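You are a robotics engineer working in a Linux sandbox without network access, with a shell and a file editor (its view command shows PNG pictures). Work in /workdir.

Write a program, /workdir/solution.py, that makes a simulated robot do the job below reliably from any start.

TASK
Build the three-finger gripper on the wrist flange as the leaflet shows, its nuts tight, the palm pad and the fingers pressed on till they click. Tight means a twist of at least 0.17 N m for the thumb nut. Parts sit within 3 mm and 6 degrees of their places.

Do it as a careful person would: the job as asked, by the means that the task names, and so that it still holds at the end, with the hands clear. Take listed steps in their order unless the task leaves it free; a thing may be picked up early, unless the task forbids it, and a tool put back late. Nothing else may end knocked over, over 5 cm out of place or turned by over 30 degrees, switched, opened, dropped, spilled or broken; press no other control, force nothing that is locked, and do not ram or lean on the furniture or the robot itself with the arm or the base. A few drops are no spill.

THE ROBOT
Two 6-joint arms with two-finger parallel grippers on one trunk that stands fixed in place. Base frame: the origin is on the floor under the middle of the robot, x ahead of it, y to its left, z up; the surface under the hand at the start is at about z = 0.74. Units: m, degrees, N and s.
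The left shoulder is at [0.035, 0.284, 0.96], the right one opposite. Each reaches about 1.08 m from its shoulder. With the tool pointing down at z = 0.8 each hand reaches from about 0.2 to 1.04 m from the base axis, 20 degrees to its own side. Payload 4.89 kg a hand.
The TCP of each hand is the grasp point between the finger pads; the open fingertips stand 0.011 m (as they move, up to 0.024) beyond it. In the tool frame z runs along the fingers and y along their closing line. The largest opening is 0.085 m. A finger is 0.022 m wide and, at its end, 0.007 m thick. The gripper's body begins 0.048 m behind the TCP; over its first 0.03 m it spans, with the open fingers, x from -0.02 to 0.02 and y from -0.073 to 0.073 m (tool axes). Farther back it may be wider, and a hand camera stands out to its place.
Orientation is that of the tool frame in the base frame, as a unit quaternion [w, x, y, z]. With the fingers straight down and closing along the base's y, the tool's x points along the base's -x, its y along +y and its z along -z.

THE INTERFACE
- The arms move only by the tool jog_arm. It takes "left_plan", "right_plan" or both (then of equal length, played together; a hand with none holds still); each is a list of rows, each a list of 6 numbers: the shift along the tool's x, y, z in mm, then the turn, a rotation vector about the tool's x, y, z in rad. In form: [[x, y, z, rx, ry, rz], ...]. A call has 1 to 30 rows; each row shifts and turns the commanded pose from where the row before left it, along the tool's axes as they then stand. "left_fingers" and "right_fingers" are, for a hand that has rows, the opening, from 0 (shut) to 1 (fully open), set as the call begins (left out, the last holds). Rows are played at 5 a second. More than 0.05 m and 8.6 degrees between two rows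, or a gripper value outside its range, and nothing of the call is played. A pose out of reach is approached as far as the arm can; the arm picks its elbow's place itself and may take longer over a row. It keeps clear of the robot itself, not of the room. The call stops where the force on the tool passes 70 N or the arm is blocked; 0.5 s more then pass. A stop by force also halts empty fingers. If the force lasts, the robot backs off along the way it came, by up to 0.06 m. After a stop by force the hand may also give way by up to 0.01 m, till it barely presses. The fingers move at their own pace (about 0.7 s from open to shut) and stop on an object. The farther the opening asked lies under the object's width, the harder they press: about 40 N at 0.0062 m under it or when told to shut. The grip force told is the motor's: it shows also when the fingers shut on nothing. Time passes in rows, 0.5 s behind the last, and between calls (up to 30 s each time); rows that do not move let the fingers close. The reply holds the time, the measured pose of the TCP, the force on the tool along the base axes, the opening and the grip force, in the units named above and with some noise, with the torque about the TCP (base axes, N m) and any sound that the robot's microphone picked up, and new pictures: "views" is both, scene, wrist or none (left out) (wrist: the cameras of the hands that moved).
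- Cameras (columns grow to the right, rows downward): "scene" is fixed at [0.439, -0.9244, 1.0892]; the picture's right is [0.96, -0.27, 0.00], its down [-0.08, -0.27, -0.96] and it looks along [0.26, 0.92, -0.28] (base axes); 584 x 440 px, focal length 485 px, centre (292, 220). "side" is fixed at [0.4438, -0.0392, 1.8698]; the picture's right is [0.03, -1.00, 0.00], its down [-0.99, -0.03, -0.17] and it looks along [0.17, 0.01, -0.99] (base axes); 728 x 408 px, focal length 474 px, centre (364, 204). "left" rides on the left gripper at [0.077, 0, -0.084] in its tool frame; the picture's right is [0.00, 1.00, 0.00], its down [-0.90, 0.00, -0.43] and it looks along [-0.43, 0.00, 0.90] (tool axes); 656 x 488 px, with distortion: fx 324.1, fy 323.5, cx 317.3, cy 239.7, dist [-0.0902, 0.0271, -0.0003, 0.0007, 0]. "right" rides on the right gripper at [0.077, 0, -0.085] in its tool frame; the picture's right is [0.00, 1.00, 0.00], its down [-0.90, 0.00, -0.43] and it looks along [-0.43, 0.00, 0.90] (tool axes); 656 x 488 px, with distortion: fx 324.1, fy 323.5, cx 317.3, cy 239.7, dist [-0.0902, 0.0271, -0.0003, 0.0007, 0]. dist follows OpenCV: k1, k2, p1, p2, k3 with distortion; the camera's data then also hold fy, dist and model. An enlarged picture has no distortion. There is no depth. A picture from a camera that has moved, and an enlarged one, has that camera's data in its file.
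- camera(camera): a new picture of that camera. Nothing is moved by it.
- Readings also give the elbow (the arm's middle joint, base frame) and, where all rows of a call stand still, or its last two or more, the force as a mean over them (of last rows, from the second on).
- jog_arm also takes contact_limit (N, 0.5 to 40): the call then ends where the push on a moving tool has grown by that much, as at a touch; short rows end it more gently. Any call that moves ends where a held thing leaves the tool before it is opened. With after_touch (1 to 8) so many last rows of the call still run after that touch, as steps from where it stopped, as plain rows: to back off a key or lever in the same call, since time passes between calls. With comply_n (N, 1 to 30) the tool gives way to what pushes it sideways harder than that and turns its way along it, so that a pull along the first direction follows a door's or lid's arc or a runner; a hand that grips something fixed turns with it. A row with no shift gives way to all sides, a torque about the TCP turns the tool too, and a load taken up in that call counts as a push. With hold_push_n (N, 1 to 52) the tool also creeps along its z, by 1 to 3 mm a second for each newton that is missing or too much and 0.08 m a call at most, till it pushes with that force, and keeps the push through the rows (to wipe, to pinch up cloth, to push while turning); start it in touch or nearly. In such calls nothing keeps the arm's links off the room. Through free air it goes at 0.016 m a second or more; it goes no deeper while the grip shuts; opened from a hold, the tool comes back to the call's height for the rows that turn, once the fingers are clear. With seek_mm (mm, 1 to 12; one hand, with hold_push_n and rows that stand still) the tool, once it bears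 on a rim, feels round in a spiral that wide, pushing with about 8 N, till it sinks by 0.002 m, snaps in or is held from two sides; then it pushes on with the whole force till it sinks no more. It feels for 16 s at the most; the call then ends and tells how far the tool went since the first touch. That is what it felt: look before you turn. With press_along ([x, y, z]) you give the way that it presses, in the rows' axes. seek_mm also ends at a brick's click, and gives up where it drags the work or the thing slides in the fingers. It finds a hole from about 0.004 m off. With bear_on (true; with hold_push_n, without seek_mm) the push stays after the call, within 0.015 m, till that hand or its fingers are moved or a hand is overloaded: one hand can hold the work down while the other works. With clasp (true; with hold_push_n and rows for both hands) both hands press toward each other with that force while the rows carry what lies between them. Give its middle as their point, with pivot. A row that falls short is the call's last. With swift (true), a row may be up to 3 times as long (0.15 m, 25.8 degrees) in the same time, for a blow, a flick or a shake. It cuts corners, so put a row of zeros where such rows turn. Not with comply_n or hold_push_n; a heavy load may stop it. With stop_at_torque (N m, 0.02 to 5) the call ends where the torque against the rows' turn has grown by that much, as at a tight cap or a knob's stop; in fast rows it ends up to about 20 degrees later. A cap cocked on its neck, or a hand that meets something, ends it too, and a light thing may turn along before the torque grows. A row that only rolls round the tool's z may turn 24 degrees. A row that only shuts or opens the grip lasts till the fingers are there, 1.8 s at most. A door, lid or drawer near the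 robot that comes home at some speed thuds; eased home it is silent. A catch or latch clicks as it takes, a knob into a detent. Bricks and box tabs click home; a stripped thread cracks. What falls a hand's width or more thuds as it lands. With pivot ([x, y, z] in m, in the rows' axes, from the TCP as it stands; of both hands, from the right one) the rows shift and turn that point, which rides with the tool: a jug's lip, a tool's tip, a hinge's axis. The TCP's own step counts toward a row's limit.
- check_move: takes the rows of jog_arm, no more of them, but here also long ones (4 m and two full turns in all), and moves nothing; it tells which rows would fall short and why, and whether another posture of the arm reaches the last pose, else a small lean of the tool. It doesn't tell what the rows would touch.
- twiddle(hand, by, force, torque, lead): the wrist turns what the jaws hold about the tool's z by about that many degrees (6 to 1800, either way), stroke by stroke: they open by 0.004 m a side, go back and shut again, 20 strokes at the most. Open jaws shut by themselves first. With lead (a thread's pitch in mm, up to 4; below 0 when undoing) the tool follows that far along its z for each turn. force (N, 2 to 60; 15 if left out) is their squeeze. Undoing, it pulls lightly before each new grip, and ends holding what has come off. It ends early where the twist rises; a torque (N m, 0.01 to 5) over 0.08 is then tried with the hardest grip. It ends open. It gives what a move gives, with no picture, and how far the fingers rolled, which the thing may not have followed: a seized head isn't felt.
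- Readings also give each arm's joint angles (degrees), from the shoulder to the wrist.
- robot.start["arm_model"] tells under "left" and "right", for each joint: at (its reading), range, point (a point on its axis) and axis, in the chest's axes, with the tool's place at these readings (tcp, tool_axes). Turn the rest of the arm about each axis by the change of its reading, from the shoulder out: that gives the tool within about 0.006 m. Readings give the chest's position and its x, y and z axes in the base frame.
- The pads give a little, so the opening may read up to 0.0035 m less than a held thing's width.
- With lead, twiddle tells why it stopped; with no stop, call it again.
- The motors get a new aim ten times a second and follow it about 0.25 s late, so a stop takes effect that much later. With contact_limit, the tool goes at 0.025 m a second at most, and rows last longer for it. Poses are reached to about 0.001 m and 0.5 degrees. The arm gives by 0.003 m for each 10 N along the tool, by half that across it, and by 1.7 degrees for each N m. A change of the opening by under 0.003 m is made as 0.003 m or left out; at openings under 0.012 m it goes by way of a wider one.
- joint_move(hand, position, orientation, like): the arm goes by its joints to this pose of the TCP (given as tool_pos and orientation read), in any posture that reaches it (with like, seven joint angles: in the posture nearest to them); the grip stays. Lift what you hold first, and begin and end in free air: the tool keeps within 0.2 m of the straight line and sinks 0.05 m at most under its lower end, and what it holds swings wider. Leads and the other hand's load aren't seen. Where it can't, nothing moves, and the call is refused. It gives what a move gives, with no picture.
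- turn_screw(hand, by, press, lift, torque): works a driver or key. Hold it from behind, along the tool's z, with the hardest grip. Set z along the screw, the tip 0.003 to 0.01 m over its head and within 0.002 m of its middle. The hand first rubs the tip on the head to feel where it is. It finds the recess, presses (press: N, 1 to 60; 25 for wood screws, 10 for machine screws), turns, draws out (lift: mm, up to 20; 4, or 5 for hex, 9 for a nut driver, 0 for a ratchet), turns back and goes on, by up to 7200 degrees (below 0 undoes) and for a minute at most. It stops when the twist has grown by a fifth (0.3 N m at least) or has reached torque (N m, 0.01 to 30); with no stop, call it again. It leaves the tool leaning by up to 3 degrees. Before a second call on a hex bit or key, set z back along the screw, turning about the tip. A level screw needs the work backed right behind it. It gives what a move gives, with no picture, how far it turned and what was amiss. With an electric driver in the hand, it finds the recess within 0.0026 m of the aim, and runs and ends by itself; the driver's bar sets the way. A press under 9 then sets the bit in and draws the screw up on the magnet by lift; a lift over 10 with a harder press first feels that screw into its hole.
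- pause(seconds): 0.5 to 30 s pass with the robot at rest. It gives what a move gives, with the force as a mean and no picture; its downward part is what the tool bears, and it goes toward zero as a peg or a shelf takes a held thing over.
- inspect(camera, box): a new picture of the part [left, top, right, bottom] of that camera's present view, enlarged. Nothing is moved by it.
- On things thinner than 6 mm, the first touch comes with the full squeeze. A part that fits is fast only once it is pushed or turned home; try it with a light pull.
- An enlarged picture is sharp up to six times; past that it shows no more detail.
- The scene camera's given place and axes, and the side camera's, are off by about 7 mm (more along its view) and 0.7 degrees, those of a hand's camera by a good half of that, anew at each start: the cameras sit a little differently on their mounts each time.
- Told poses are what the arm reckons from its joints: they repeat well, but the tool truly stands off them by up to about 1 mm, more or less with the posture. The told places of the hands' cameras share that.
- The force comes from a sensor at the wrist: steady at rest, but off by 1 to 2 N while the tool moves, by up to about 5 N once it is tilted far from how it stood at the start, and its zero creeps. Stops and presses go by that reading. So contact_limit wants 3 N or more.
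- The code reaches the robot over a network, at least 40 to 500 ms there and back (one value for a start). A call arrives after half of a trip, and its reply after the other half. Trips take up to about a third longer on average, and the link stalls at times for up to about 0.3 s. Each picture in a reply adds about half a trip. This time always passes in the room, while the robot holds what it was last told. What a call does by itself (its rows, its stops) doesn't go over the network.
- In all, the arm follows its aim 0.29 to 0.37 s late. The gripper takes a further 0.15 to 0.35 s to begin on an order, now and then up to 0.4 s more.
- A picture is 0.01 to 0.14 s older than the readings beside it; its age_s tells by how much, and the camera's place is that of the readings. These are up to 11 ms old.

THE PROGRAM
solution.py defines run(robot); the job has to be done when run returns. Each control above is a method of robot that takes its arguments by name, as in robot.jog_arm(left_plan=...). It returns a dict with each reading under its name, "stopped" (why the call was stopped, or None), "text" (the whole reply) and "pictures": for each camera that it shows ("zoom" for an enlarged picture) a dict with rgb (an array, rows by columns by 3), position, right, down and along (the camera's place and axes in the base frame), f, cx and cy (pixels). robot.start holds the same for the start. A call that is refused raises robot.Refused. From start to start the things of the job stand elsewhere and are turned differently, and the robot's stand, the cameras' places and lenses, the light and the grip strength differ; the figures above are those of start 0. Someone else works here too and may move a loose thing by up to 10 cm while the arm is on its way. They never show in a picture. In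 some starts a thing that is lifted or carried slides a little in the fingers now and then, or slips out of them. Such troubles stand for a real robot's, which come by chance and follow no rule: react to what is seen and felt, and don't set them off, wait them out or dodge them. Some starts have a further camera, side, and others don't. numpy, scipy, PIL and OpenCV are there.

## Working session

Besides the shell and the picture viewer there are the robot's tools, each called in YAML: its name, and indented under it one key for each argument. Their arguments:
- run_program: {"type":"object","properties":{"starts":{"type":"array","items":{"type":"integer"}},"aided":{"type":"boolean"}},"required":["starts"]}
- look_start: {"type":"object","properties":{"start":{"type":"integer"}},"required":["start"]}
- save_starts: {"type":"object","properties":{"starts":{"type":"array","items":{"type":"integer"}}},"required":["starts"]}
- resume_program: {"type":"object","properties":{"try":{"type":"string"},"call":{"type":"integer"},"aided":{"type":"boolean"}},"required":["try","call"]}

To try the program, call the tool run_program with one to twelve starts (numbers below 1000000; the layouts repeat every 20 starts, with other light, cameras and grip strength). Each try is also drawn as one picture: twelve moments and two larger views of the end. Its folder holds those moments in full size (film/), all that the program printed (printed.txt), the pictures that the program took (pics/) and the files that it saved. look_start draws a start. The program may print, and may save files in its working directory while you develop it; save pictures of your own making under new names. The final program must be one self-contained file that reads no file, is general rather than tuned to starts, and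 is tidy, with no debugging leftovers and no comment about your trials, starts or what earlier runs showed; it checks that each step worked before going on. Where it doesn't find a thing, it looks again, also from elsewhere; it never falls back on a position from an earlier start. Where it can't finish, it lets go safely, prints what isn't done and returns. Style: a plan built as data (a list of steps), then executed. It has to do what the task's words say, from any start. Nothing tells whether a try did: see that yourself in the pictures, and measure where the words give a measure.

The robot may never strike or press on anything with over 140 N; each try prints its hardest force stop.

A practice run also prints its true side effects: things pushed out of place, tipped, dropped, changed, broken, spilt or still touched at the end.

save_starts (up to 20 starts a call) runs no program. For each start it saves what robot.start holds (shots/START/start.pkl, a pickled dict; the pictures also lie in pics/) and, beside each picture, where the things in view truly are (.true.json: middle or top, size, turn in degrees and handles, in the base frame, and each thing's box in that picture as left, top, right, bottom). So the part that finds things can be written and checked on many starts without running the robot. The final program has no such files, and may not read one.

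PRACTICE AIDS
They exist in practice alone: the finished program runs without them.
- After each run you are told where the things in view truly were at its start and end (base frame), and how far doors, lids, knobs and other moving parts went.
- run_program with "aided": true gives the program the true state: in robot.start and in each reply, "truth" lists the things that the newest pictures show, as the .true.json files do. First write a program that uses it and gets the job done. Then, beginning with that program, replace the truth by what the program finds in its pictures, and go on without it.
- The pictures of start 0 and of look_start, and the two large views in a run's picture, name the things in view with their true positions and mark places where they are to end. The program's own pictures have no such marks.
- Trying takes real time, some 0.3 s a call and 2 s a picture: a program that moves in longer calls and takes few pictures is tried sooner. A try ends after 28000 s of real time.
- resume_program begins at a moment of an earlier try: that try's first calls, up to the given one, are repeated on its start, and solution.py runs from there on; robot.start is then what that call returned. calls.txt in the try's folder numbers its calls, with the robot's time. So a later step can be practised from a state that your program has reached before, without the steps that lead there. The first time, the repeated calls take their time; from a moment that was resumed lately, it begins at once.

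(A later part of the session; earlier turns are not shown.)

```bash
cd /workdir; cat src/a_geometry.py src/b_shapes.py
```

```text
"""Builds the three-finger gripper on the wrist flange, in the leaflet's order.

Parts are found by fitting edge models to the hand cameras' pictures. Each one is taken with a grip that is checked
against everything round it (by way of a free spot on the bench where it first has to be turned), measured again in the
jaws just over its place, put in by feel, and checked. Shapes are written in mm; all else is in m, degrees and N.
"""
import heapq
import itertools
import math
import time  # dev
from collections import Counter
from dataclasses import dataclass, replace
from functools import cached_property, lru_cache, partial

import cv2
import numpy as np
from scipy.ndimage import (binary_closing, binary_dilation, binary_erosion, binary_opening, distance_transform_edt,
                           find_objects, label, maximum_filter)
from scipy.optimize import least_squares
from scipy.spatial.transform import Rotation
from scipy.stats import siegelslopes

MM = 0.001
X, Y, Z = np.eye(3)


class Trouble(Exception):
    """A try at a step went wrong; the step may be tried again."""


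class Dropped(Trouble):
    """The held thing has left the jaws near this place."""

    def __init__(self, place):
        super().__init__("it slipped out of the jaws")
        self.place = place


class GiveUp(Exception):
    """The job cannot be finished."""


# ------------------------------------------------------------------------------------------------------- geometry

def unit(v):
    v = np.asarray(v, float)
    return v / np.maximum(np.linalg.norm(v, axis=-1, keepdims=True), 1e-12)


def length(v):
    return float(np.linalg.norm(v))


def wrap(angle, period=360):
    return (angle + period / 2) % period - period / 2


def pose(R, p):
    T = np.eye(4)
    T[:3, :3], T[:3, 3] = R, p
    return T


def frame(p=(0, 0, 0), rx=0, ry=0, rz=0):
    return pose(Rotation.from_euler("xyz", [rx, ry, rz], degrees=True).as_matrix(), p)


def twist(v):
    """The pose for a shift v[:3] and a rotation vector v[3:]."""
    return pose(cv2.Rodrigues(np.array(v[3:], float))[0], v[:3])


def untwist(T):
    return np.r_[T[:3, 3], Rotation.from_matrix(T[:3, :3]).as_rotvec()]


def inv(T):
    return pose(T[:3, :3].T, -T[:3, :3].T @ T[:3, 3])


def carry(T, points):
    return np.asarray(points, float) @ T[:3, :3].T + T[:3, 3]


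def shifted(T, by):
    return pose(T[:3, :3], T[:3, 3] + by)


def apart(A, B):
    """Distance and angle between two poses."""
    d = untwist(inv(A) @ B)
    return length(d[:3]), math.degrees(length(d[3:]))


def angle(a, b):
    return math.degrees(math.acos(max(-1.0, min(1.0, float(a @ b)))))


def bearing(v):
    return math.degrees(math.atan2(v[1], v[0]))


def swing(a, b):
    """The shortest turn that takes direction a to direction b, as a rotation vector."""
    axis = np.cross(a, b)
    return math.radians(angle(a, b)) * (unit(axis) if length(axis) > 1e-9 else unit(np.cross(a, a[[1, 2, 0]] + X)))


def turned(T, rotvec, about):
    """T turned about a point, in the base frame."""
    return twist(np.r_[about, rotvec]) @ shifted(T, -np.asarray(about))


def lattice(x, y, z, step):
    """Points this far apart that reach x, y and z to either side of the origin."""
    return np.reshape(np.meshgrid(*[np.arange(-round(r / step), round(r / step) + 1) * step for r in (x, y, z)]), (3, -1)).T


def level(T, z):
    """T set upright at height z."""
    return frame((T[0, 3], T[1, 3], z), rz=bearing(T[:3, 0]))


DOWN = frame(ry=180)


# --------------------------------------------------------------------------------------------------------- shapes

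@dataclass
class Piece:
    """Edges from a to b with the normals of their two faces; a convex solid also has its bounding planes."""
    a: np.ndarray
    b: np.ndarray
    na: np.ndarray
    nb: np.ndarray
    planes: np.ndarray = None
    hollow: bool = False

    def moved(self, T):
        R, planes = T[:3, :3], None
        if self.planes is not None:
            normals = self.planes[:, :3] @ R.T
            planes = np.c_[normals, self.planes[:, 3] + normals @ T[:3, 3]]
        return Piece(carry(T, self.a), carry(T, self.b), self.na @ R.T, self.nb @ R.T, planes)


def circle(r, z, n=32, at=(0, 0)):
    a = np.arange(n) * 2 * np.pi / n
    return np.c_[at[0] + r * np.cos(a), at[1] + r * np.sin(a), np.full(n, float(z))]


def rectangle(sx, sy, z, r=0, at=(0, 0)):
    return np.array([[at[0] + i * (sx / 2 - r) + r * math.cos(a), at[1] + j * (sy / 2 - r) + r * math.sin(a), z]
                     for k, (i, j) in enumerate([(1, 1), (-1, 1), (-1, -1), (1, -1)])
                     for a in (np.radians(90 * k + np.linspace(0, 90, 5)) if r else [0])])


def blunt_triangle(flat, corner):
    h = (2 * flat - corner) / math.sqrt(3)
    return np.concatenate([carry(frame(rz=a), [[corner, -h, 0], [corner, h, 0]]) for a in (0, 120, 240)])


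def inset(outline, by, z):
    """A convex outline drawn in on all sides, at height z."""
    xy = np.array(outline, float)[:, :2]
    n = unit(np.roll(xy, -1, 0) - xy)[:, ::-1] * [-1, 1]
    n *= np.sign(np.sum(n * (xy.mean(0) - xy)))
    m = np.roll(n, 1, 0)
    return np.c_[xy + by * (n + m) / (1 + np.sum(n * m, 1))[:, None], np.full(len(xy), float(z))]


def loft(rings):
    """The convex solid through rings of equally many points."""
    def flat(*arrays):
        return np.concatenate([a.reshape(-1, 3) for a in arrays])
    V = np.array(rings, float)
    W, middle = np.roll(V, -1, 1), flat(V).mean(0)
    sides = unit(np.cross(W[1:] - V[:-1], V[1:] - W[:-1]))
    sides *= np.sign(np.sum(sides * ((V[1:] + W[:-1]) / 2 - middle), -1))[..., None]
    caps = unit(np.cross(V, W).sum(1))[[0, -1]]
    caps *= np.sign(np.sum(caps * (V[[0, -1]].mean(1) - middle), -1))[:, None]
    faces = np.concatenate([np.broadcast_to(caps[0], V[:1].shape), sides, np.broadcast_to(caps[1], V[:1].shape)])
    normals = flat(sides, caps)
    return Piece(flat(V, V[:-1]), flat(W, V[1:]), flat(faces[:-1], sides), flat(faces[1:], np.roll(sides, 1, 1)),
                 np.c_[normals, np.max(flat(V) @ normals.T, 0)])


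def mark(ring, normal=Z):
    """A closed line on a face: a hole's rim, a label's border."""
    normals = np.tile(normal, (len(ring), 1))
    return Piece(ring, np.roll(ring, -1, 0), normals, normals)


def chamfered(z0, z1, low, high):
    return [(low, z0)] * bool(low) + [(0, z0 + low), (0, z1 - high)] + [(high, z1)] * bool(high)


def cylinder(r, z0, z1, low=0, high=0, at=(0, 0)):
    return loft([circle(r - c, z, 96 if r > 30 else 32, at) for c, z in chamfered(z0, z1, low, high)])


def block(sx, sy, z0, z1, r=0, low=0, high=0, at=(0, 0)):
    return loft([rectangle(sx - 2 * c, sy - 2 * c, z, r and r - c, at) for c, z in chamfered(z0, z1, low, high)])


def prism(outline, z0, z1, high=0):
    return loft([inset(outline, c, z) for c, z in chamfered(z0, z1, 0, high)])


def thrice(*pieces):
    return [p.moved(frame(rz=a)) for a in (0, 120, 240) for p in pieces]


class Shape:
    """Points along a thing's edges, for finding it in pictures, and its solids, for what it hides."""

    def __init__(self, pieces, step=1.0):
        a, b, na, nb = (np.concatenate([getattr(p, key) for p in pieces]) for key in ("a", "b", "na", "nb"))
        drawn = np.concatenate([np.full(len(p.a), p.planes is None) for p in pieces])
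        size = np.linalg.norm(b - a, axis=1)
        counts = np.where(size > 0.3, np.maximum(np.round(size / step), 1), 0).astype(int)
        i = np.repeat(np.arange(len(a)), counts)
        along = np.concatenate([(np.arange(n) + 0.5) / n for n in counts if n])
        self.points = (a[i] + along[:, None] * (b - a)[i]) * MM
        self.tangents, self.na, self.nb = unit(b - a)[i], na[i], nb[i]
        self.sharp = (drawn | (np.sum(na * nb, 1) < 0.87))[i]
        self.probes = self.points + (1.1 * MM * na * drawn[:, None])[i]      # a hole's inner rim lies under the face
        self.solids = [(p.planes[:, :3], p.planes[:, 3] * MM, p.a.mean(0) * MM,
                        np.linalg.norm(p.a - p.a.mean(0), axis=1).max() * MM) for p in pieces if p.planes is not None]
        self.bodies = [p.planes for p in pieces if p.planes is not None and not p.hollow]
        self.corners = a * MM
        self.middle = (self.corners.min(0) + self.corners.max(0)) / 2
        self.radius = np.linalg.norm(self.corners - self.middle, axis=1).max()

    def hides(self, points, eye, grow=-0.05 * MM):
        """Which of the points the solids hide from the eye."""
        hidden, sight = np.zeros(len(points), bool), eye - points
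        towards = unit(sight)
        for normals, offsets, centre, radius in self.solids:
            rel = centre - points
            near = np.sum(rel * rel, 1) - np.sum(rel * towards, 1) ** 2 < (radius + abs(grow)) ** 2
            k = np.flatnonzero(near & ~hidden)
            if len(k):
                rate = sight[k] @ normals.T
                cross = (offsets + grow - points[k] @ normals.T) / np.where(abs(rate) < 1e-12, 1e-12, rate)
                hidden[k] = np.where(rate < 0, cross, 0).max(1) < np.where(rate >= 0, cross, 1).min(1)
        return hidden

    def depth(self, points):
        """How deep the points lie in the thing; below zero outside."""
        return np.max([(planes[:, 3] * MM - points @ planes[:, :3].T).min(1) for planes in self.bodies], 0)

    def seen(self, eye, about=math.inf):
        """The indices of the edge points that show from the eye, creases and outlines, thinned to about so many."""
        sight = eye - self.points
        a, b = np.sum(sight * self.na, 1) > 0, np.sum(sight * self.nb, 1) > 0
        k = np.flatnonzero(np.where(self.sharp, a | b, a != b))
        k = k[np.arange(0, len(k), max(1, 0.8 * self.sharp.sum() / about)).astype(int)]
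        return k[~self.hides(self.probes[k], eye)]

    @lru_cache(maxsize=None)
    def cloud(self, spacing=2.5 * MM):
        """Points that stand for the thing in checks for room."""
        points = [self.points]
        for normals, offsets, centre, radius in self.solids:
            cell = max(2 * spacing, radius / 16)
            grid = centre + np.reshape(np.meshgrid(*[np.arange(-radius, radius, cell)] * 3), (3, -1)).T
            heights = grid @ normals.T - offsets
            face, height = heights.argmax(1), heights.max(1)
            points.append((grid - height[:, None] * normals[face])[(height <= 0) & (height > -cell)])
        points = np.concatenate(points)
        return points[np.unique(np.round(points / spacing), axis=0, return_index=True)[1]]


def cam_slot(half, z):
    """The outline of one of the cam disc's spiral slots."""
    a = np.radians(np.linspace(-36.5, 22.3, 12))
    line = (26 + 9.1 * a)[:, None] * np.c_[np.cos(a), np.sin(a)]
    t = unit(np.gradient(line, axis=0))
    n = t[:, ::-1] * [1, -1]
    arc = np.radians(np.arange(30, 180, 30))[:, None]
    ends = [line[k] + s * (half + 0.15) * (np.cos(arc) * n[k] + np.sin(arc) * t[k]) for k, s in ((-1, 1), (0, -1))]
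    outline = np.concatenate([line + half * n, ends[0], (line - half * n)[::-1], ends[1]])
    return np.c_[outline, np.full(len(outline), z)]


def finger_pieces():
    side_on = [prism([(-9.85, 13.5), (9.85, 13.5), (13, 45.9), (-1, 44.6)], -8.85, 8.85),
               prism([(-1, 44.6), (13, 45.9), (-2.85, 79.55), (-9.95, 77.75)], -8.85, 8.85),
               prism([(-2.9, 50.8), (-9.85, 76.7), (-12.75, 75.9), (-5.8, 50)], -7.7, 7.7)]
    return [block(19.7, 22, 0, 13.5, 2)] + [p.moved(frame(rx=90)) for p in side_on]


STUD_CIRCLE = 48
SHAPES = {
    "flange": Shape([block(155.3, 155.3, 0, 7.9, 8), cylinder(60.85, 7.9, 19.7),
                     replace(block(56.6, 38, 19.7, 27.6, 3, at=(12, 0)), hollow=True),
                     mark(rectangle(50.4, 32.4, 27.6, at=(12, 0))), mark(rectangle(11.1, 80.2, 7.9, at=(-70.1, 0)))]
                    + [cylinder(5.9, 7.9, 12.5, at=(i * 64, j * 64)) for i in (1, -1) for j in (1, -1)]
                    + thrice(cylinder(3.85, 19.7, 87.7, 0, 0.95, (-STUD_CIRCLE, 0))), 1.5),
    "servo": Shape([block(46, 28, 0, 28, 2.5, 0.4, 0.4, (12, 0)), cylinder(7, 28, 34, 0, 0.8),
                    prism(blunt_triangle(4.5, 6.25), 34, 43, 1), mark(rectangle(18, 22, 28, at=(22, 0)))]),
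    "sleeve": Shape([cylinder(9, 0, 28.1, 0.4, 0.4), mark(circle(5.3, 28.1)), mark(circle(4.4, 27.35)),
                     mark(circle(5.3, 0), -Z), mark(circle(4.4, 0.75), -Z)]),
    "guide": Shape([cylinder(61, 0, 5), mark(circle(7.9, 5))]
                   + thrice(cylinder(9.4, 5, 24, at=(-STUD_CIRCLE, 0)), mark(circle(4.5, 24, at=(-STUD_CIRCLE, 0))),
                            block(21, 21, 5, 11.6, at=(47.5, 0)),
                            *[block(21, 5.5, 5, 24.3, 0, 0, 1.4, (47.5, s * 13.25)) for s in (1, -1)]), 1.5),
    "cam": Shape([cylinder(35.1, 0, 6.1), cylinder(10.95, 6.1, 17.2), mark(inset(blunt_triangle(4.75, 6.5), 0, 17.2))]
                 + thrice(mark(cam_slot(4.3, 6.1)), mark(cam_slot(3.4, 5.1)))),
    "slider": Shape([block(38, 20, 0, 12, 2, 0.7, 0.5, (-3, 0)), block(14, 16, 12, 19.7, 0, 0, 0.8),
                     prism([(-4.5, -3.45), (4.5, -5.45), (4.5, 5.45), (-4.5, 3.45)], 19.7, 32.1, 1.2),
                     cylinder(3, -5, 0, 1, 0, (-15, 0))]),
    "cover": Shape([cylinder(61, 0, 5.3), cylinder(10, 5.3, 20.6, 0, 1.2)]
                   + thrice(mark(circle(4.65, 5.3, at=(-STUD_CIRCLE, 0))), mark(rectangle(25.35, 17.9, 5.3, at=(40.65, 0)))),
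                   1.5),
    "nut": Shape([cylinder(11.6, 6.7, 17.9), cylinder(7.7, 0, 6.7), mark(circle(4.65, 17.9)),
                  mark(circle(5.2, 0), -Z), mark(circle(4.2, 0.9), -Z)]),
    "pad": Shape([cylinder(15.5, 0, 8), cylinder(15.5, 8, 14.8, 0, 1.45), mark(circle(10.8, 0), -Z)]),
    "finger": Shape(finger_pieces()),
    "rack": Shape([block(112, 182, 0, 9, 5)] + [mark(circle(4.1, 9, 16, (-38, y))) for y in (-58, 0, 58)]
                  + [cylinder(2.6, 9, 21, at=(33, y)) for y in (-58, 0, 58)], 2),
    "leaflet": Shape([prism([(0, 0), (240, 0), (146, 262)], -210, 210).moved(frame(rx=90)),
                      mark(rectangle(200, 404, 0, at=(108, 0))).moved(frame(ry=-60.9))], 4),
}


def fingertip(gap):
    """How far the fingertips stand beyond the TCP at this opening."""
    return math.sqrt(0.0575 ** 2 - (gap / 2 - 0.0057) ** 2) - 0.033


@lru_cache(maxsize=None)
def hand_boxes(gap_mm):
    """The robot's hand as boxes (middle, half size) in the tool frame: first the jaws, then the rest."""
    g, tip = gap_mm / 2, fingertip(gap_mm * MM) / MM
    jaw = [(-11, 11, g, g + 7.5, tip - 38, tip), (-11, 11, g + 7, g + 14.5, tip - 38, tip - 5),
           (-14, 14, g, g + 24, tip - 50, tip - 27), (-14, 14, g, g + 32, tip - 62, tip - 40),
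           (-20, 20, min(g, 9), g + 16, -50, tip - 38), (-14, 14, 12, max(g + 34, 64), -95, tip - 58)]
    spans = jaw + [(a, b, -d, -c, e, f) for a, b, c, d, e, f in jaw]
    spans += [(-21, 21, -43, 43, -100, -48), (-39, 39, -43, 43, -160, -78), (30, 100, -17, 17, -125, -80)]
    spans = np.reshape(spans, (-1, 3, 2)) * MM
    return spans.mean(2), (spans[..., 1] - spans[..., 0]) / 2


@lru_cache(maxsize=None)
def jaws_shape(gap_mm):
    middles, halves = (a[:12] / MM for a in hand_boxes(gap_mm))
    return Shape([block(2 * h[0], 2 * h[1], c[2] - h[2], c[2] + h[2], at=c[:2]) for c, h in zip(middles, halves)], 20)


@dataclass(eq=False)
class Thing:
    """A thing in the room and its pose."""
    kind: str
    T: np.ndarray
    score: float = 0.0      # how well pictures bear it out, from 0 to 1
    shown: int = 0          # on how many edge points that rests

    @property
    def merit(self):
        """What decides between rival poses: one that explains more edges is the better."""
        return (self.score - 0.4) * math.sqrt(self.shown)

    @property
    def shape(self):
        return SHAPES[self.kind]

    @property
    def middle(self):
        return carry(self.T, self.shape.middle)

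    def cloud(self):
        return carry(self.T, self.shape.cloud())


def resting(kind, rx=0, ry=0):
    """A pose in which the thing lies on a level top, with its middle over the origin."""
    shape, T = SHAPES[kind], frame(rx=rx, ry=ry)
    return shifted(T, -np.r_[carry(T, shape.middle)[:2], carry(T, shape.corners)[:, 2].min()])


BENCH = 0.74
PERIOD = {"sleeve": 0, "nut": 0, "pad": 0, "guide": 120, "cam": 120, "cover": 120}     # turns that change nothing
RESTS = {kind: [resting(kind, *turn) for turn in turns] for kind, turns in {
    "flange": [(0,)], "rack": [(0,)], "guide": [(0,)], "cam": [(0,)], "cover": [(0,)],
    "servo": [(0,), (90,), (-90,), (0, 90), (0, -90)],
    "sleeve": [(0,), (90,)], "nut": [(0,), (180,), (90,), (59.8,)], "pad": [(0,), (180,), (90,)],
    "slider": [(34.6,), (-34.6,), (0, 9.4), (90,), (-90,), (0, 90), (0, -90)],
    "finger": [(91.8,), (-91.8,), (0,), (0, 86.1), (0, -87.8)]}.items()}
USUAL_RESTS = {"slider": 5, "finger": 2}        # how many of these occur without a fall


def leanings(kind):
    """Poses like the rests, at all leans."""
    if PERIOD.get(kind) == 0:
        return [resting(kind, rx) for rx in range(0, 181, 15)]
    return [resting(kind, rx, ry) for ry in range(-90, 91, 18)
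            for rx in np.linspace(0, 360, round(20 * math.cos(math.radians(ry))) or 1, endpoint=False)]
```

```bash
cd /workdir; cat src/c_vision.py
```

```text
# --------------------------------------------------------------------------------------------------------- vision

def camera_pose(picture):
    return pose(Rotation.from_matrix(np.c_[picture["right"], picture["down"], picture["along"]]).as_matrix(),
                picture["position"])


def direction_field(image):
    """For each pixel, the direction across its edge as (cos, sin) of the doubled angle; short where there is none."""
    gx, gy = (cv2.Sobel(image, cv2.CV_32F, *d, scale=1 / 8) for d in ((1, 0), (0, 1)))
    xx, yy, xy = ((a * b).sum(2) for a, b in ((gx, gx), (gy, gy), (gx, gy)))
    return np.dstack([xx - yy, 2 * xy]) / (xx + yy + 0.25 ** 2)[..., None]


def tints_of(image):
    """Redness, yellowness and lightness of each pixel."""
    r, g, b = np.moveaxis(2 * np.log(image), 2, 0)
    return np.dstack([r - g, g - b, (r + g + b) / 3])


def doubled(normals):
    return np.c_[normals[:, 0] ** 2 - normals[:, 1] ** 2, 2 * normals[:, 0] * normals[:, 1]]


def sample(image, uv):
    uv = uv.astype(np.float32)
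    return cv2.remap(image, uv[..., 0], uv[..., 1], cv2.INTER_LINEAR, borderMode=cv2.BORDER_REPLICATE)


class View:
    """An enlarged picture from a hand's camera."""

    def __init__(self, picture, arm):
        self.arm, self.tool, self.jaws = arm, arm.T, jaws_shape(round(arm.gap / MM))
        self.rgb = picture["rgb"]  # dev
        self.f, self.centre = picture["f"], np.array([picture["cx"], picture["cy"]]) - 0.5
        self.image = cv2.GaussianBlur(np.sqrt(picture["rgb"].astype(np.float32) + 4), (0, 0), 0.8)
        self.size = np.array(self.image.shape[1::-1])
        self.scope = np.ones(self.image.shape[:2], np.uint8)        # 1 where things are to be looked for
        self.novel = self.scope                                     # the same without the edges of known things

    @property
    def T(self):
        return self.tool @ self.arm.camera

    @lru_cache(maxsize=6)
    def field(self):
        return direction_field(self.image)

    @lru_cache(maxsize=8)
    def soft_field(self, blur):
        """The directions of the edges that no known thing explains, blurred by so many pixels."""
        return cv2.GaussianBlur(self.field() * self.novel[..., None], (0, 0), blur)

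    def keep_to_changes(self, earlier):
        """Narrows the scope to what has changed since an earlier view from the same standpoint."""
        uv = np.dstack(np.meshgrid(*map(np.arange, self.size))).reshape(-1, 2)
        before = sample(earlier.image, earlier.pixels(self.on_level(uv, BENCH)).reshape(*self.size[::-1], 2))
        before *= np.median(self.image[::4, ::4] / before[::4, ::4], (0, 1))
        slack = np.ones((3, 3))
        change = np.maximum(self.image - cv2.dilate(before, slack), cv2.erode(before, slack) - self.image).max(2)
        changed = (cv2.blur(change, (5, 5)) > 0.35).astype(np.uint8)
        self.scope = cv2.dilate(changed, cv2.getStructuringElement(cv2.MORPH_ELLIPSE, (19, 19)))

    def keep_to(self, points):
        """Narrows the scope to what these points span."""
        self.scope = cv2.fillConvexPoly(0 * self.scope, cv2.convexHull(self.pixels(points).astype(np.int32)), 1)

    def discount(self, known):
        """Leaves the edges of the known things out of the search for others."""
        self.novel = self.scope.copy()
        View.soft_field.cache_clear()
        for thing in known:
            if self.covers(thing.cloud()).any():
                radius = round(1.2 * MM / self.pixel_size(thing.middle))
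                for u, v in self.pixels(self.edges_of([thing], [t for t in known if t is not thing], math.inf)[0]):
                    cv2.circle(self.novel, (round(u), round(v)), radius, 0, -1)

    @cached_property
    def grey(self):
        """The bench's tints in this view."""
        tints = tints_of(self.image[::3, ::3])
        grey = (abs(tints[..., :2] - self.arm.grey).max(2) < 0.08) & (tints[..., 2] > math.log(45))
        return np.r_[self.arm.grey, np.median(tints[grey, 2]) if grey.any() else math.log(120)].astype(np.float32)

    def coloured(self, kind, uv):
        """1 at those of the pixels that have the colour of such a thing."""
        return COLOURS[kind](*np.moveaxis(tints_of(sample(self.image, uv)) - self.grey, 2, 0)).astype(np.float32)

    def pixels(self, points):
        local = carry(inv(self.T), points)
        return self.centre + self.f * local[..., :2] / np.maximum(local[..., 2:], MM)

    def covers(self, points, margin=4):
        uv = self.pixels(points)
        return ((uv > margin) & (uv < self.size - 1 - margin)).all(-1)

    def on_level(self, uv, z):
        """Where the rays through these pixels meet a level plane."""
        rays = np.c_[(uv - self.centre) / self.f, np.ones(len(uv))] @ self.T[:3, :3].T
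        return self.T[:3, 3] + rays * (z - self.T[2, 3]) / np.minimum(rays[:, 2:], -0.3)

    def pixel_size(self, point):
        return carry(inv(self.T), point)[2] / self.f

    def hidden(self, points, things):
        """Which of the points lie outside the picture, or behind the jaws or one of the things."""
        eye = self.T[:3, 3]
        hidden = ~self.covers(points)
        for shape, T, grow in [(self.jaws, self.tool, 0.7 * MM)] + [(t.shape, t.T, 0.1 * MM) for t in things]:
            rel = carry(T, shape.middle) - points
            k = np.flatnonzero(~hidden & (np.linalg.norm(np.cross(rel, unit(eye - points)), axis=1) < shape.radius + MM))
            if len(k):
                hidden[k] = shape.hides(carry(inv(T), points[k]), carry(inv(T), eye), grow)
        return hidden

    def edges_of(self, things, others=(), most=600):
        """The things' edge points that should show here, their tangents, and what share of the edges that is."""
        points, tangents, total = [], [], 0
        for thing in things:
            k = thing.shape.seen(carry(inv(thing.T), self.T[:3, 3]), most)
            p = carry(thing.T, thing.shape.points[k])
            show = ~self.hidden(p, [t for t in [*things, *others] if t is not thing])
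            points.append(p[show])
            tangents.append(thing.shape.tangents[k[show]] @ thing.T[:3, :3].T)
            total += len(k)
        return np.concatenate(points), np.concatenate(tangents), sum(map(len, points)) / max(total, 1)

    def across(self, points, tangents):
        """The points' pixels and the directions across their edges."""
        uv = self.pixels(points)
        return uv, unit(self.pixels(points + 1e-4 * tangents) - uv)[:, ::-1] * [-1, 1]

    def match(self, points, tangents, blur):
        """For each edge point: pixels to the picture's edge, how sure that is, and pixels gained for a shift of it."""
        uv, normals = self.across(points, tangents)
        steps = np.arange(-int(3 * blur) - 4, int(3 * blur) + 5)
        lines = uv[:, None] + steps[:, None] * normals[:, None]
        profile = sum(sample(self.image, lines + side * normals[:, None, ::-1] * [1, -1]) for side in (-2, 0, 2)) / 3
        slope = np.linalg.norm(profile[:, 2:] - profile[:, :-2], axis=2) / 2
        before, at, after = slope[:, :-2], slope[:, 1:-1], slope[:, 2:]
        peak = (at > before) & (at >= after) & (at > 0.05)
        offset = steps[2:-2] + peak * (before - after) / 2 / np.minimum(before - 2 * at + after, -1e-6)
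        weight = peak * at ** 2 / (at ** 2 + 0.15 ** 2) * np.exp(-0.5 * (offset / blur) ** 2)
        depth = carry(inv(self.T), points)[:, 2:]
        gain = np.c_[self.f * normals, -np.sum(normals * (uv - self.centre), 1)] / depth @ self.T[:3, :3].T
        return (weight * offset).sum(1) / (weight.sum(1) + 1e-9), weight.max(1), gain


def fit(views, things, spread, reach, others=(), axes=None, most=600):
    """Moves the things as one till their edges lie on the pictures'. Returns the move and a score from 0 to 1.

    spread tells how far they are likely to be off along (mm) and about (degrees) the axes; reach is the search width.
    """
    middle = things[0].middle
    axes = pose(np.eye(3) if axes is None else axes[:3, :3], middle)
    prior = np.diag((np.array(spread) * np.repeat([MM, math.radians(1)], 3)) ** -2.0)
    others = [t for t in others if t not in things]
    views = [v for v in views if v.covers(middle, -things[0].shape.radius / v.pixel_size(middle))]
    move, score = np.eye(4), 0.0
    for widths in (reach * np.array([1, 1, 0.7, 0.5, 0.35]), reach * np.array([0.25, 0.17, 0.1, 0.05, 0, 0])):
        moved = [Thing(t.kind, move @ t.T) for t in things]
        edges = [(v, *v.edges_of(moved, others, most)[:2]) for v in views]
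        edges = [(v, carry(inv(move), p), t @ move[:3, :3]) for v, p, t in edges if len(p) > 12]
        if not edges:
            return np.eye(4), 0.0
        for width in widths:
            H, b, sure = prior.copy(), -prior @ untwist(inv(axes) @ move @ axes), []
            for view, points, tangents in edges:
                size = view.pixel_size(middle)
                blur, points = max(width / size, 1, 0.15 * MM / size), carry(move, points)
                offset, weight, gain = view.match(points, tangents @ move[:3, :3].T, blur)
                J = np.c_[gain @ axes[:3, :3], np.cross(points - middle, gain) @ axes[:3, :3]]
                sure.append(weight)
                weight = weight / (weight + 0.3) / blur ** 2 * min(0.3, 60 / len(points))
                H, b = H + J.T @ (J * weight[:, None]), b + J.T @ (weight * offset)
            move, score = axes @ twist(np.linalg.solve(H, b)) @ inv(axes) @ move, np.concatenate(sure).mean()
    return move, score


def refitted(views, thing, spread, reach, others=(), axes=None, most=600):
    move, score = fit(views, [thing], spread, reach, others, axes, most)
    return Thing(thing.kind, move @ thing.T, score)


def slid(views, thing, shifts, blur):
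    """The thing moved by that one of the shifts at which its edges run most like the views' edges, with its score."""
    scores = -1e-3 * np.linalg.norm(shifts, axis=1)
    for view in views:
        points, tangents, _ = view.edges_of([thing], (), 200)
        if len(points) > 20:
            uv, normals = view.across(points, tangents)
            gains = (view.pixels(points + MM * np.eye(3)[:, None]) - uv).reshape(3, -1) / MM
            soft = view.soft_field(max(round(2 * blur / view.pixel_size(thing.middle)), 1) / 2)
            field = sample(soft, uv + (shifts @ gains).reshape(-1, *uv.shape))
            scores += field.reshape(len(shifts), -1) @ doubled(normals).ravel().astype(np.float32) / len(points) ** 0.6
    return Thing(thing.kind, shifted(thing.T, shifts[scores.argmax()]), scores.max())


def calibrate(arm, views, flange):
    """Finds the camera's true place on the hand from views of the flange; returns the flange as this arm sees it."""
    disc = frame((0, 0, 20 * MM))
    for span, reach in ((0.03, 5 * MM), (0.012, 3 * MM), (0, 1.5 * MM)):
        fits = [(v, refitted([v], slid([v], flange, lattice(span, span, 0, 1.5 * MM), 2 * MM), (10, 10, 10, 2, 2, 2), reach,
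                             most=1500)) for v in views]
        best = max((seen.score for _, seen in fits), default=0)
        print("   calibration", arm.side, [round(float(t.score), 2) for _, t in fits])  # dev
        fits = [(v.tool, inv(v.T) @ seen.T) for v, seen in fits if seen.score > 0.75 * best]
        if best < 0.35 or len(fits) < 4 and not span:
            raise Trouble("the flange does not show well enough to calibrate the camera")

        def errors(x):
            camera, T = arm.camera @ twist(x[:6]), flange.T @ twist(x[6:])
            off = [untwist(inv(T @ disc) @ tool @ camera @ seen @ disc) / [4e-4, 4e-4, 4e-4, 3e-3, 3e-3, 2e-3]
                   for tool, seen in fits]
            return np.r_[np.ravel(off), x[:6] / 0.01, T[2, :2] / 2e-3, (T[2, 3] - BENCH) / 1e-3]
        x = least_squares(errors, np.zeros(12), loss="soft_l1", x_scale=1e-3).x
        arm.camera, flange = arm.camera @ twist(x[:6]), Thing("flange", flange.T @ twist(x[6:]), best)
    return flange


COLOURS = {
    "flange": lambda red, yellow, light: light > 0.15,
    "cover": lambda red, yellow, light: light > 0.1,
    "finger": lambda red, yellow, light: (light > 0.2) & (abs(red) < 0.3) & (abs(yellow) < 0.3),
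    "sleeve": lambda red, yellow, light: (abs(red) < 0.3) & (abs(yellow) < 0.3),
    "servo": lambda red, yellow, light: light < -0.25,
    "pad": lambda red, yellow, light: light < -0.2,
    "guide": lambda red, yellow, light: (red < -0.2) & (yellow < -0.2),
    "slider": lambda red, yellow, light: (red > 0.45) & (yellow < 0.45),
    "cam": lambda red, yellow, light: yellow > 0.55,
    "nut": lambda red, yellow, light: yellow > 0.55,
    "rack": lambda red, yellow, light: (red > 0.1) & (yellow > 0.15),
}


def turns_of(kind, rest, step):
    period = PERIOD.get(kind, 360) if abs(rest[2, 2]) > 0.99 else 360
    return np.arange(0, period or 1, step)


@lru_cache(maxsize=None)
def stencils(kind, which):
    """A resting thing's edges from above at each turn, as kernels; with their height and the size of their cells."""
    shape, rest = SHAPES[kind], RESTS[kind][which]
    k = shape.seen(carry(inv(rest), 2 * Z))
    points, tangents = carry(rest, shape.points[k]), shape.tangents[k] @ rest[:3, :3].T
    heights = points[:, 2]
    height = max(heights, key=lambda z: np.sum(abs(heights - z) < 3 * MM) + z)
    keep = (abs(heights - height) < 12 * MM) & (abs(tangents[:, 2]) < 0.8)
    cell = max(1.2 * MM, shape.radius / 22)
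    n, kernels = int(shape.radius / cell) + 1, []
    for turn in turns_of(kind, rest, 7.5):
        R, kernel = frame(rz=turn)[:3, :3], np.zeros((2 * n + 1, 2 * n + 1, 2), np.float32)
        i, j = np.round(points[keep] @ R[:2].T / cell).astype(int).T + n
        np.add.at(kernel, (j, i), -doubled(unit(tangents[keep] @ R[:2].T)) / keep.sum())
        kernels.append(kernel)
    return height, cell, kernels


def hits_in(view, kind, which, floor):
    """The places on a level where this view has the outline and colour of such a thing, as rows of x, y, z, score."""
    height, cell, kernels = stencils(kind, which)
    left, top, wide, high = cv2.boundingRect(view.scope)
    corners = view.on_level(np.array(list(itertools.product((left, left + wide), (top, top + high)))), floor + height)
    x, y = (np.arange(corners[:, i].min() - 10 * MM, corners[:, i].max() + 10 * MM, cell) for i in (0, 1))
    grid = np.dstack([*np.meshgrid(x, y), np.full((len(y), len(x)), floor + height)])
    uv, inside, n = view.pixels(grid), view.covers(grid), len(kernels[0]) // 2
    soft = cv2.GaussianBlur(view.image, (0, 0), 0.5 * cell / view.pixel_size(corners.mean(0)))
    field = direction_field(sample(soft, uv)) * (inside * sample(view.novel, uv))[..., None]
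    coloured = cv2.blur(view.coloured(kind, uv) * inside, (n, n))
    busy = cv2.blur(np.linalg.norm(field, axis=2), (2 * n, 2 * n))
    score = np.zeros(inside.shape, np.float32)
    for rows, columns in find_objects(label((coloured > 0.12) & (busy > 0.03) & inside)[0]):
        box = tuple(slice(max(s.start - n, 0), s.stop + n) for s in (rows, columns))
        for kernel in kernels:
            match = sum(cv2.filter2D(field[box][..., c], -1, kernel[..., c], borderType=cv2.BORDER_CONSTANT) for c in (0, 1))
            score[box] = np.maximum(score[box], match * np.minimum(coloured[box] / 0.3, 1))
    peaks = (score == cv2.dilate(score, np.ones((n + 1, n + 1)))) & (score > 0.15) & inside
    return np.c_[grid[peaks] - height * Z, score[peaks]]


def likely_places(views, kind, known, rests, floors):
    """Places where such a thing may lie, each with a view that shows it; first those that the views agree on best."""
    radius, hits, places = SHAPES[kind].radius, {}, []
    for view in views:
        view.discount(known)
        rows = np.concatenate([hits_in(view, kind, which, floor) for which in rests for floor in floors])
        hits[view] = rows[~view.hidden(rows[:, :3] + 14 * MM * Z, known)]
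    for view, rows in hits.items():
        for *place, score in rows:
            place = np.array(place)
            scores = [np.max(h[:, 3] * np.exp(-np.sum((h[:, :3] - place) ** 2, 1) / (8 * MM) ** 2), initial=0)
                      for v, h in hits.items() if v is view or v.covers(place, radius / v.pixel_size(place))]
            places.append((score + np.mean(scores), place, view))
    picked = []
    for _, place, view in sorted(places, key=lambda p: -p[0]):
        near = [v for p, v in picked if length(v.pixels(place) - v.pixels(p)) * v.pixel_size(p) < radius / 2]
        if len(picked) < 40 and view not in near and len(near) < 2:
            picked.append((place, view))
    return picked


def likely_poses(view, kind, place, rests, count):
    """The ways of lying near this place, in one of these rests at any turn, that best explain the view."""
    radius = SHAPES[kind].radius
    cell = max(1.1 * MM, radius / 32)
    shifts = lattice(0.55 * radius, 0.55 * radius, 0, cell)
    found = [slid([view], Thing(kind, frame(place, rz=turn) @ rest), shifts, cell)
             for rest in rests for turn in turns_of(kind, rest, 7.5)]
    picked = []
    for thing in sorted(found, key=lambda t: -t.score):
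        if len(picked) < count and all(apart(thing.T, t.T)[1] > 20 for t in picked):
            picked.append(thing)
    return picked


def likely_slips(view, held, pinch):
    """For each swing between the jaws, the held thing slid to where it best explains the view."""
    R = view.tool[:3, :3]
    shifts = (lattice(9 * MM, 0, 9 * MM, MM) + 4 * MM * Z) @ R.T
    return [slid([view], Thing(held.kind, turned(held.T, math.radians(turn) * R[:, 1], pinch)), shifts, 0.6 * MM)
            for turn in (0, -4, 4, -8, 8, -13, 13, -18, 18, -24, 24, -31, 31, -39, 39)]


def judged(view, thing, others):
    """The thing with the share of its own edges that the view bears out as its score; and the share that should show."""
    points, tangents, share = view.edges_of([thing], others, 400)
    if len(points) < 15:
        return Thing(thing.kind, thing.T), 0.0
    offset, weight, _ = view.match(points, tangents, max(1.2, 0.4 * MM / view.pixel_size(thing.middle)))
    uv, normals = view.across(points, tangents)
    uv = (uv + offset[:, None] * normals)[None]
    alike, own = np.sum(unit(sample(view.field(), uv)[0]) * doubled(normals), 1), sample(view.novel, uv)[0]
    score = np.sum(own * weight * np.clip(1.4 * alike, 0, 1)) / max(own.sum(), 0.7 * len(own))
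    return Thing(thing.kind, thing.T, score, len(points)), share


def rated(views, thing, others):
    """The thing with a score for its edges and its colour in those of the views that show enough of it."""
    found, cloud, others = [], thing.cloud(), [t for t in others if t is not thing]
    for view in views:
        if view.covers(cloud).any():
            seen, share = judged(view, thing, others)
            shown = cloud[~view.hidden(cloud, others)]
            if share > 0.3 and len(shown):
                found.append((seen.score, view.coloured(thing.kind, view.pixels(shown)[None]).mean(), seen.shown))
    if not found:
        return Thing(thing.kind, thing.T)
    counts = np.array(found)[:, 2]
    edges, colour, _ = np.average(found, 0, counts)
    return Thing(thing.kind, thing.T, edges * min(1, 0.4 + 1.2 * colour), counts.sum())


def examined(view, thing, spread, others, axes=None, reach=3 * MM, most=600):
    """The thing as it fits one view best, with its score."""
    return judged(view, refitted([view], thing, spread, reach, others, axes, most), [t for t in others if t is not thing])[0]


def laid_flat(thing):
    """The thing moved into the nearest pose in which it rests on the bare bench."""
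    round_ = PERIOD.get(thing.kind) == 0
    up = thing.T[2, :3]
    rest = max(RESTS[thing.kind], key=lambda r: -abs(r[2, 2] - up[2]) if round_ else r[2, :3] @ up)
    if round_ and abs(rest[2, 2]) < 0.9:
        rest = rest @ frame(rz=bearing(rest[2, :3]) - bearing(up))
    T = turned(thing.T, swing(thing.T[:3, :3] @ rest[2, :3], Z), thing.middle)
    return Thing(thing.kind, shifted(T, (BENCH + rest[2, 3] - T[2, 3]) * Z), thing.score)


def identified(views, view, kind, place, rests, count, known):
    """The thing near this place that the views bear out best, from so many first guesses in the one view."""
    guesses = [examined(view, t, (4, 4, 3, 7, 7, 6), known, most=300) for t in likely_poses(view, kind, place, rests, count)]
    found = []
    for thing in sorted(guesses, key=lambda t: -t.merit)[:count // 2]:
        along = np.arange(-24, 25, 1.5)[:, None] * MM * unit(thing.middle - view.T[:3, 3])
        deeper = slid([v for v in views if v is not view], thing, along, 1.5 * MM)
        for guess in [thing] + [deeper] * (length(deeper.middle - thing.middle) > 5 * MM):
            for reach in (5 * MM, 2 * MM):
                guess = refitted(views, guess, (4, 4, 4, 5, 5, 6), reach, known, most=300)
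            if guess.cloud()[:, 2].min() > BENCH - 12 * MM and not any(overlap(guess, t) for t in known):
                found.append(rated(views, guess, known))
    return max((t for t in found if t.shown), key=lambda t: t.merit, default=Thing(kind, frame(place) @ rests[0]))


def find(views, kind, count, known, fallen=False, floors=(BENCH,)):
    """What may be things of this kind, apart from the known ones, where count are expected; the surest first.

    A fallen thing is looked for at any lean, and on each of the floors.
    """
    rests = range(len(RESTS[kind]) if fallen else USUAL_RESTS.get(kind, 1))
    places, found = likely_places(views, kind, known, rests, floors), []
    rounds = [([RESTS[kind][which] for which in rests], 8 if fallen else 4, 3 * count + 5, 0.6),
              (leanings(kind), 14, count + 3, 0.76)]
    for poses, guesses, tries, sure in rounds[:1 + fallen]:
        if sum(t.score > sure for t in distinct(found)) < count:
            unsettled = ((place, view) for place, view in places
                         if not any(t.score > sure and length((t.middle - place)[:2]) < t.shape.radius / 2 for t in found))
            for place, view in itertools.islice(unsettled, tries):
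                found.append(identified(views, view, kind, place, poses, guesses, known))
    return distinct(found)


def distinct(things):
    """The things, the surest first, without those that overlap a better one."""
    picked = []
    for thing in sorted((t for t in things if t.score > 0.3), key=lambda t: -t.merit):
        if not any(overlap(thing, t) for t in picked):
            picked.append(thing)
    return sorted(picked, key=lambda t: -t.score)


def overlap(a, b):
    """Whether two things would have to fill the same room."""
    if length(a.middle - b.middle) > a.shape.radius + b.shape.radius:
        return False
    inside = b.shape.depth(carry(inv(b.T), a.cloud()))
    return np.mean(inside > 2 * MM) > 0.05 or np.mean(inside > -1.5 * MM) > 0.5
```

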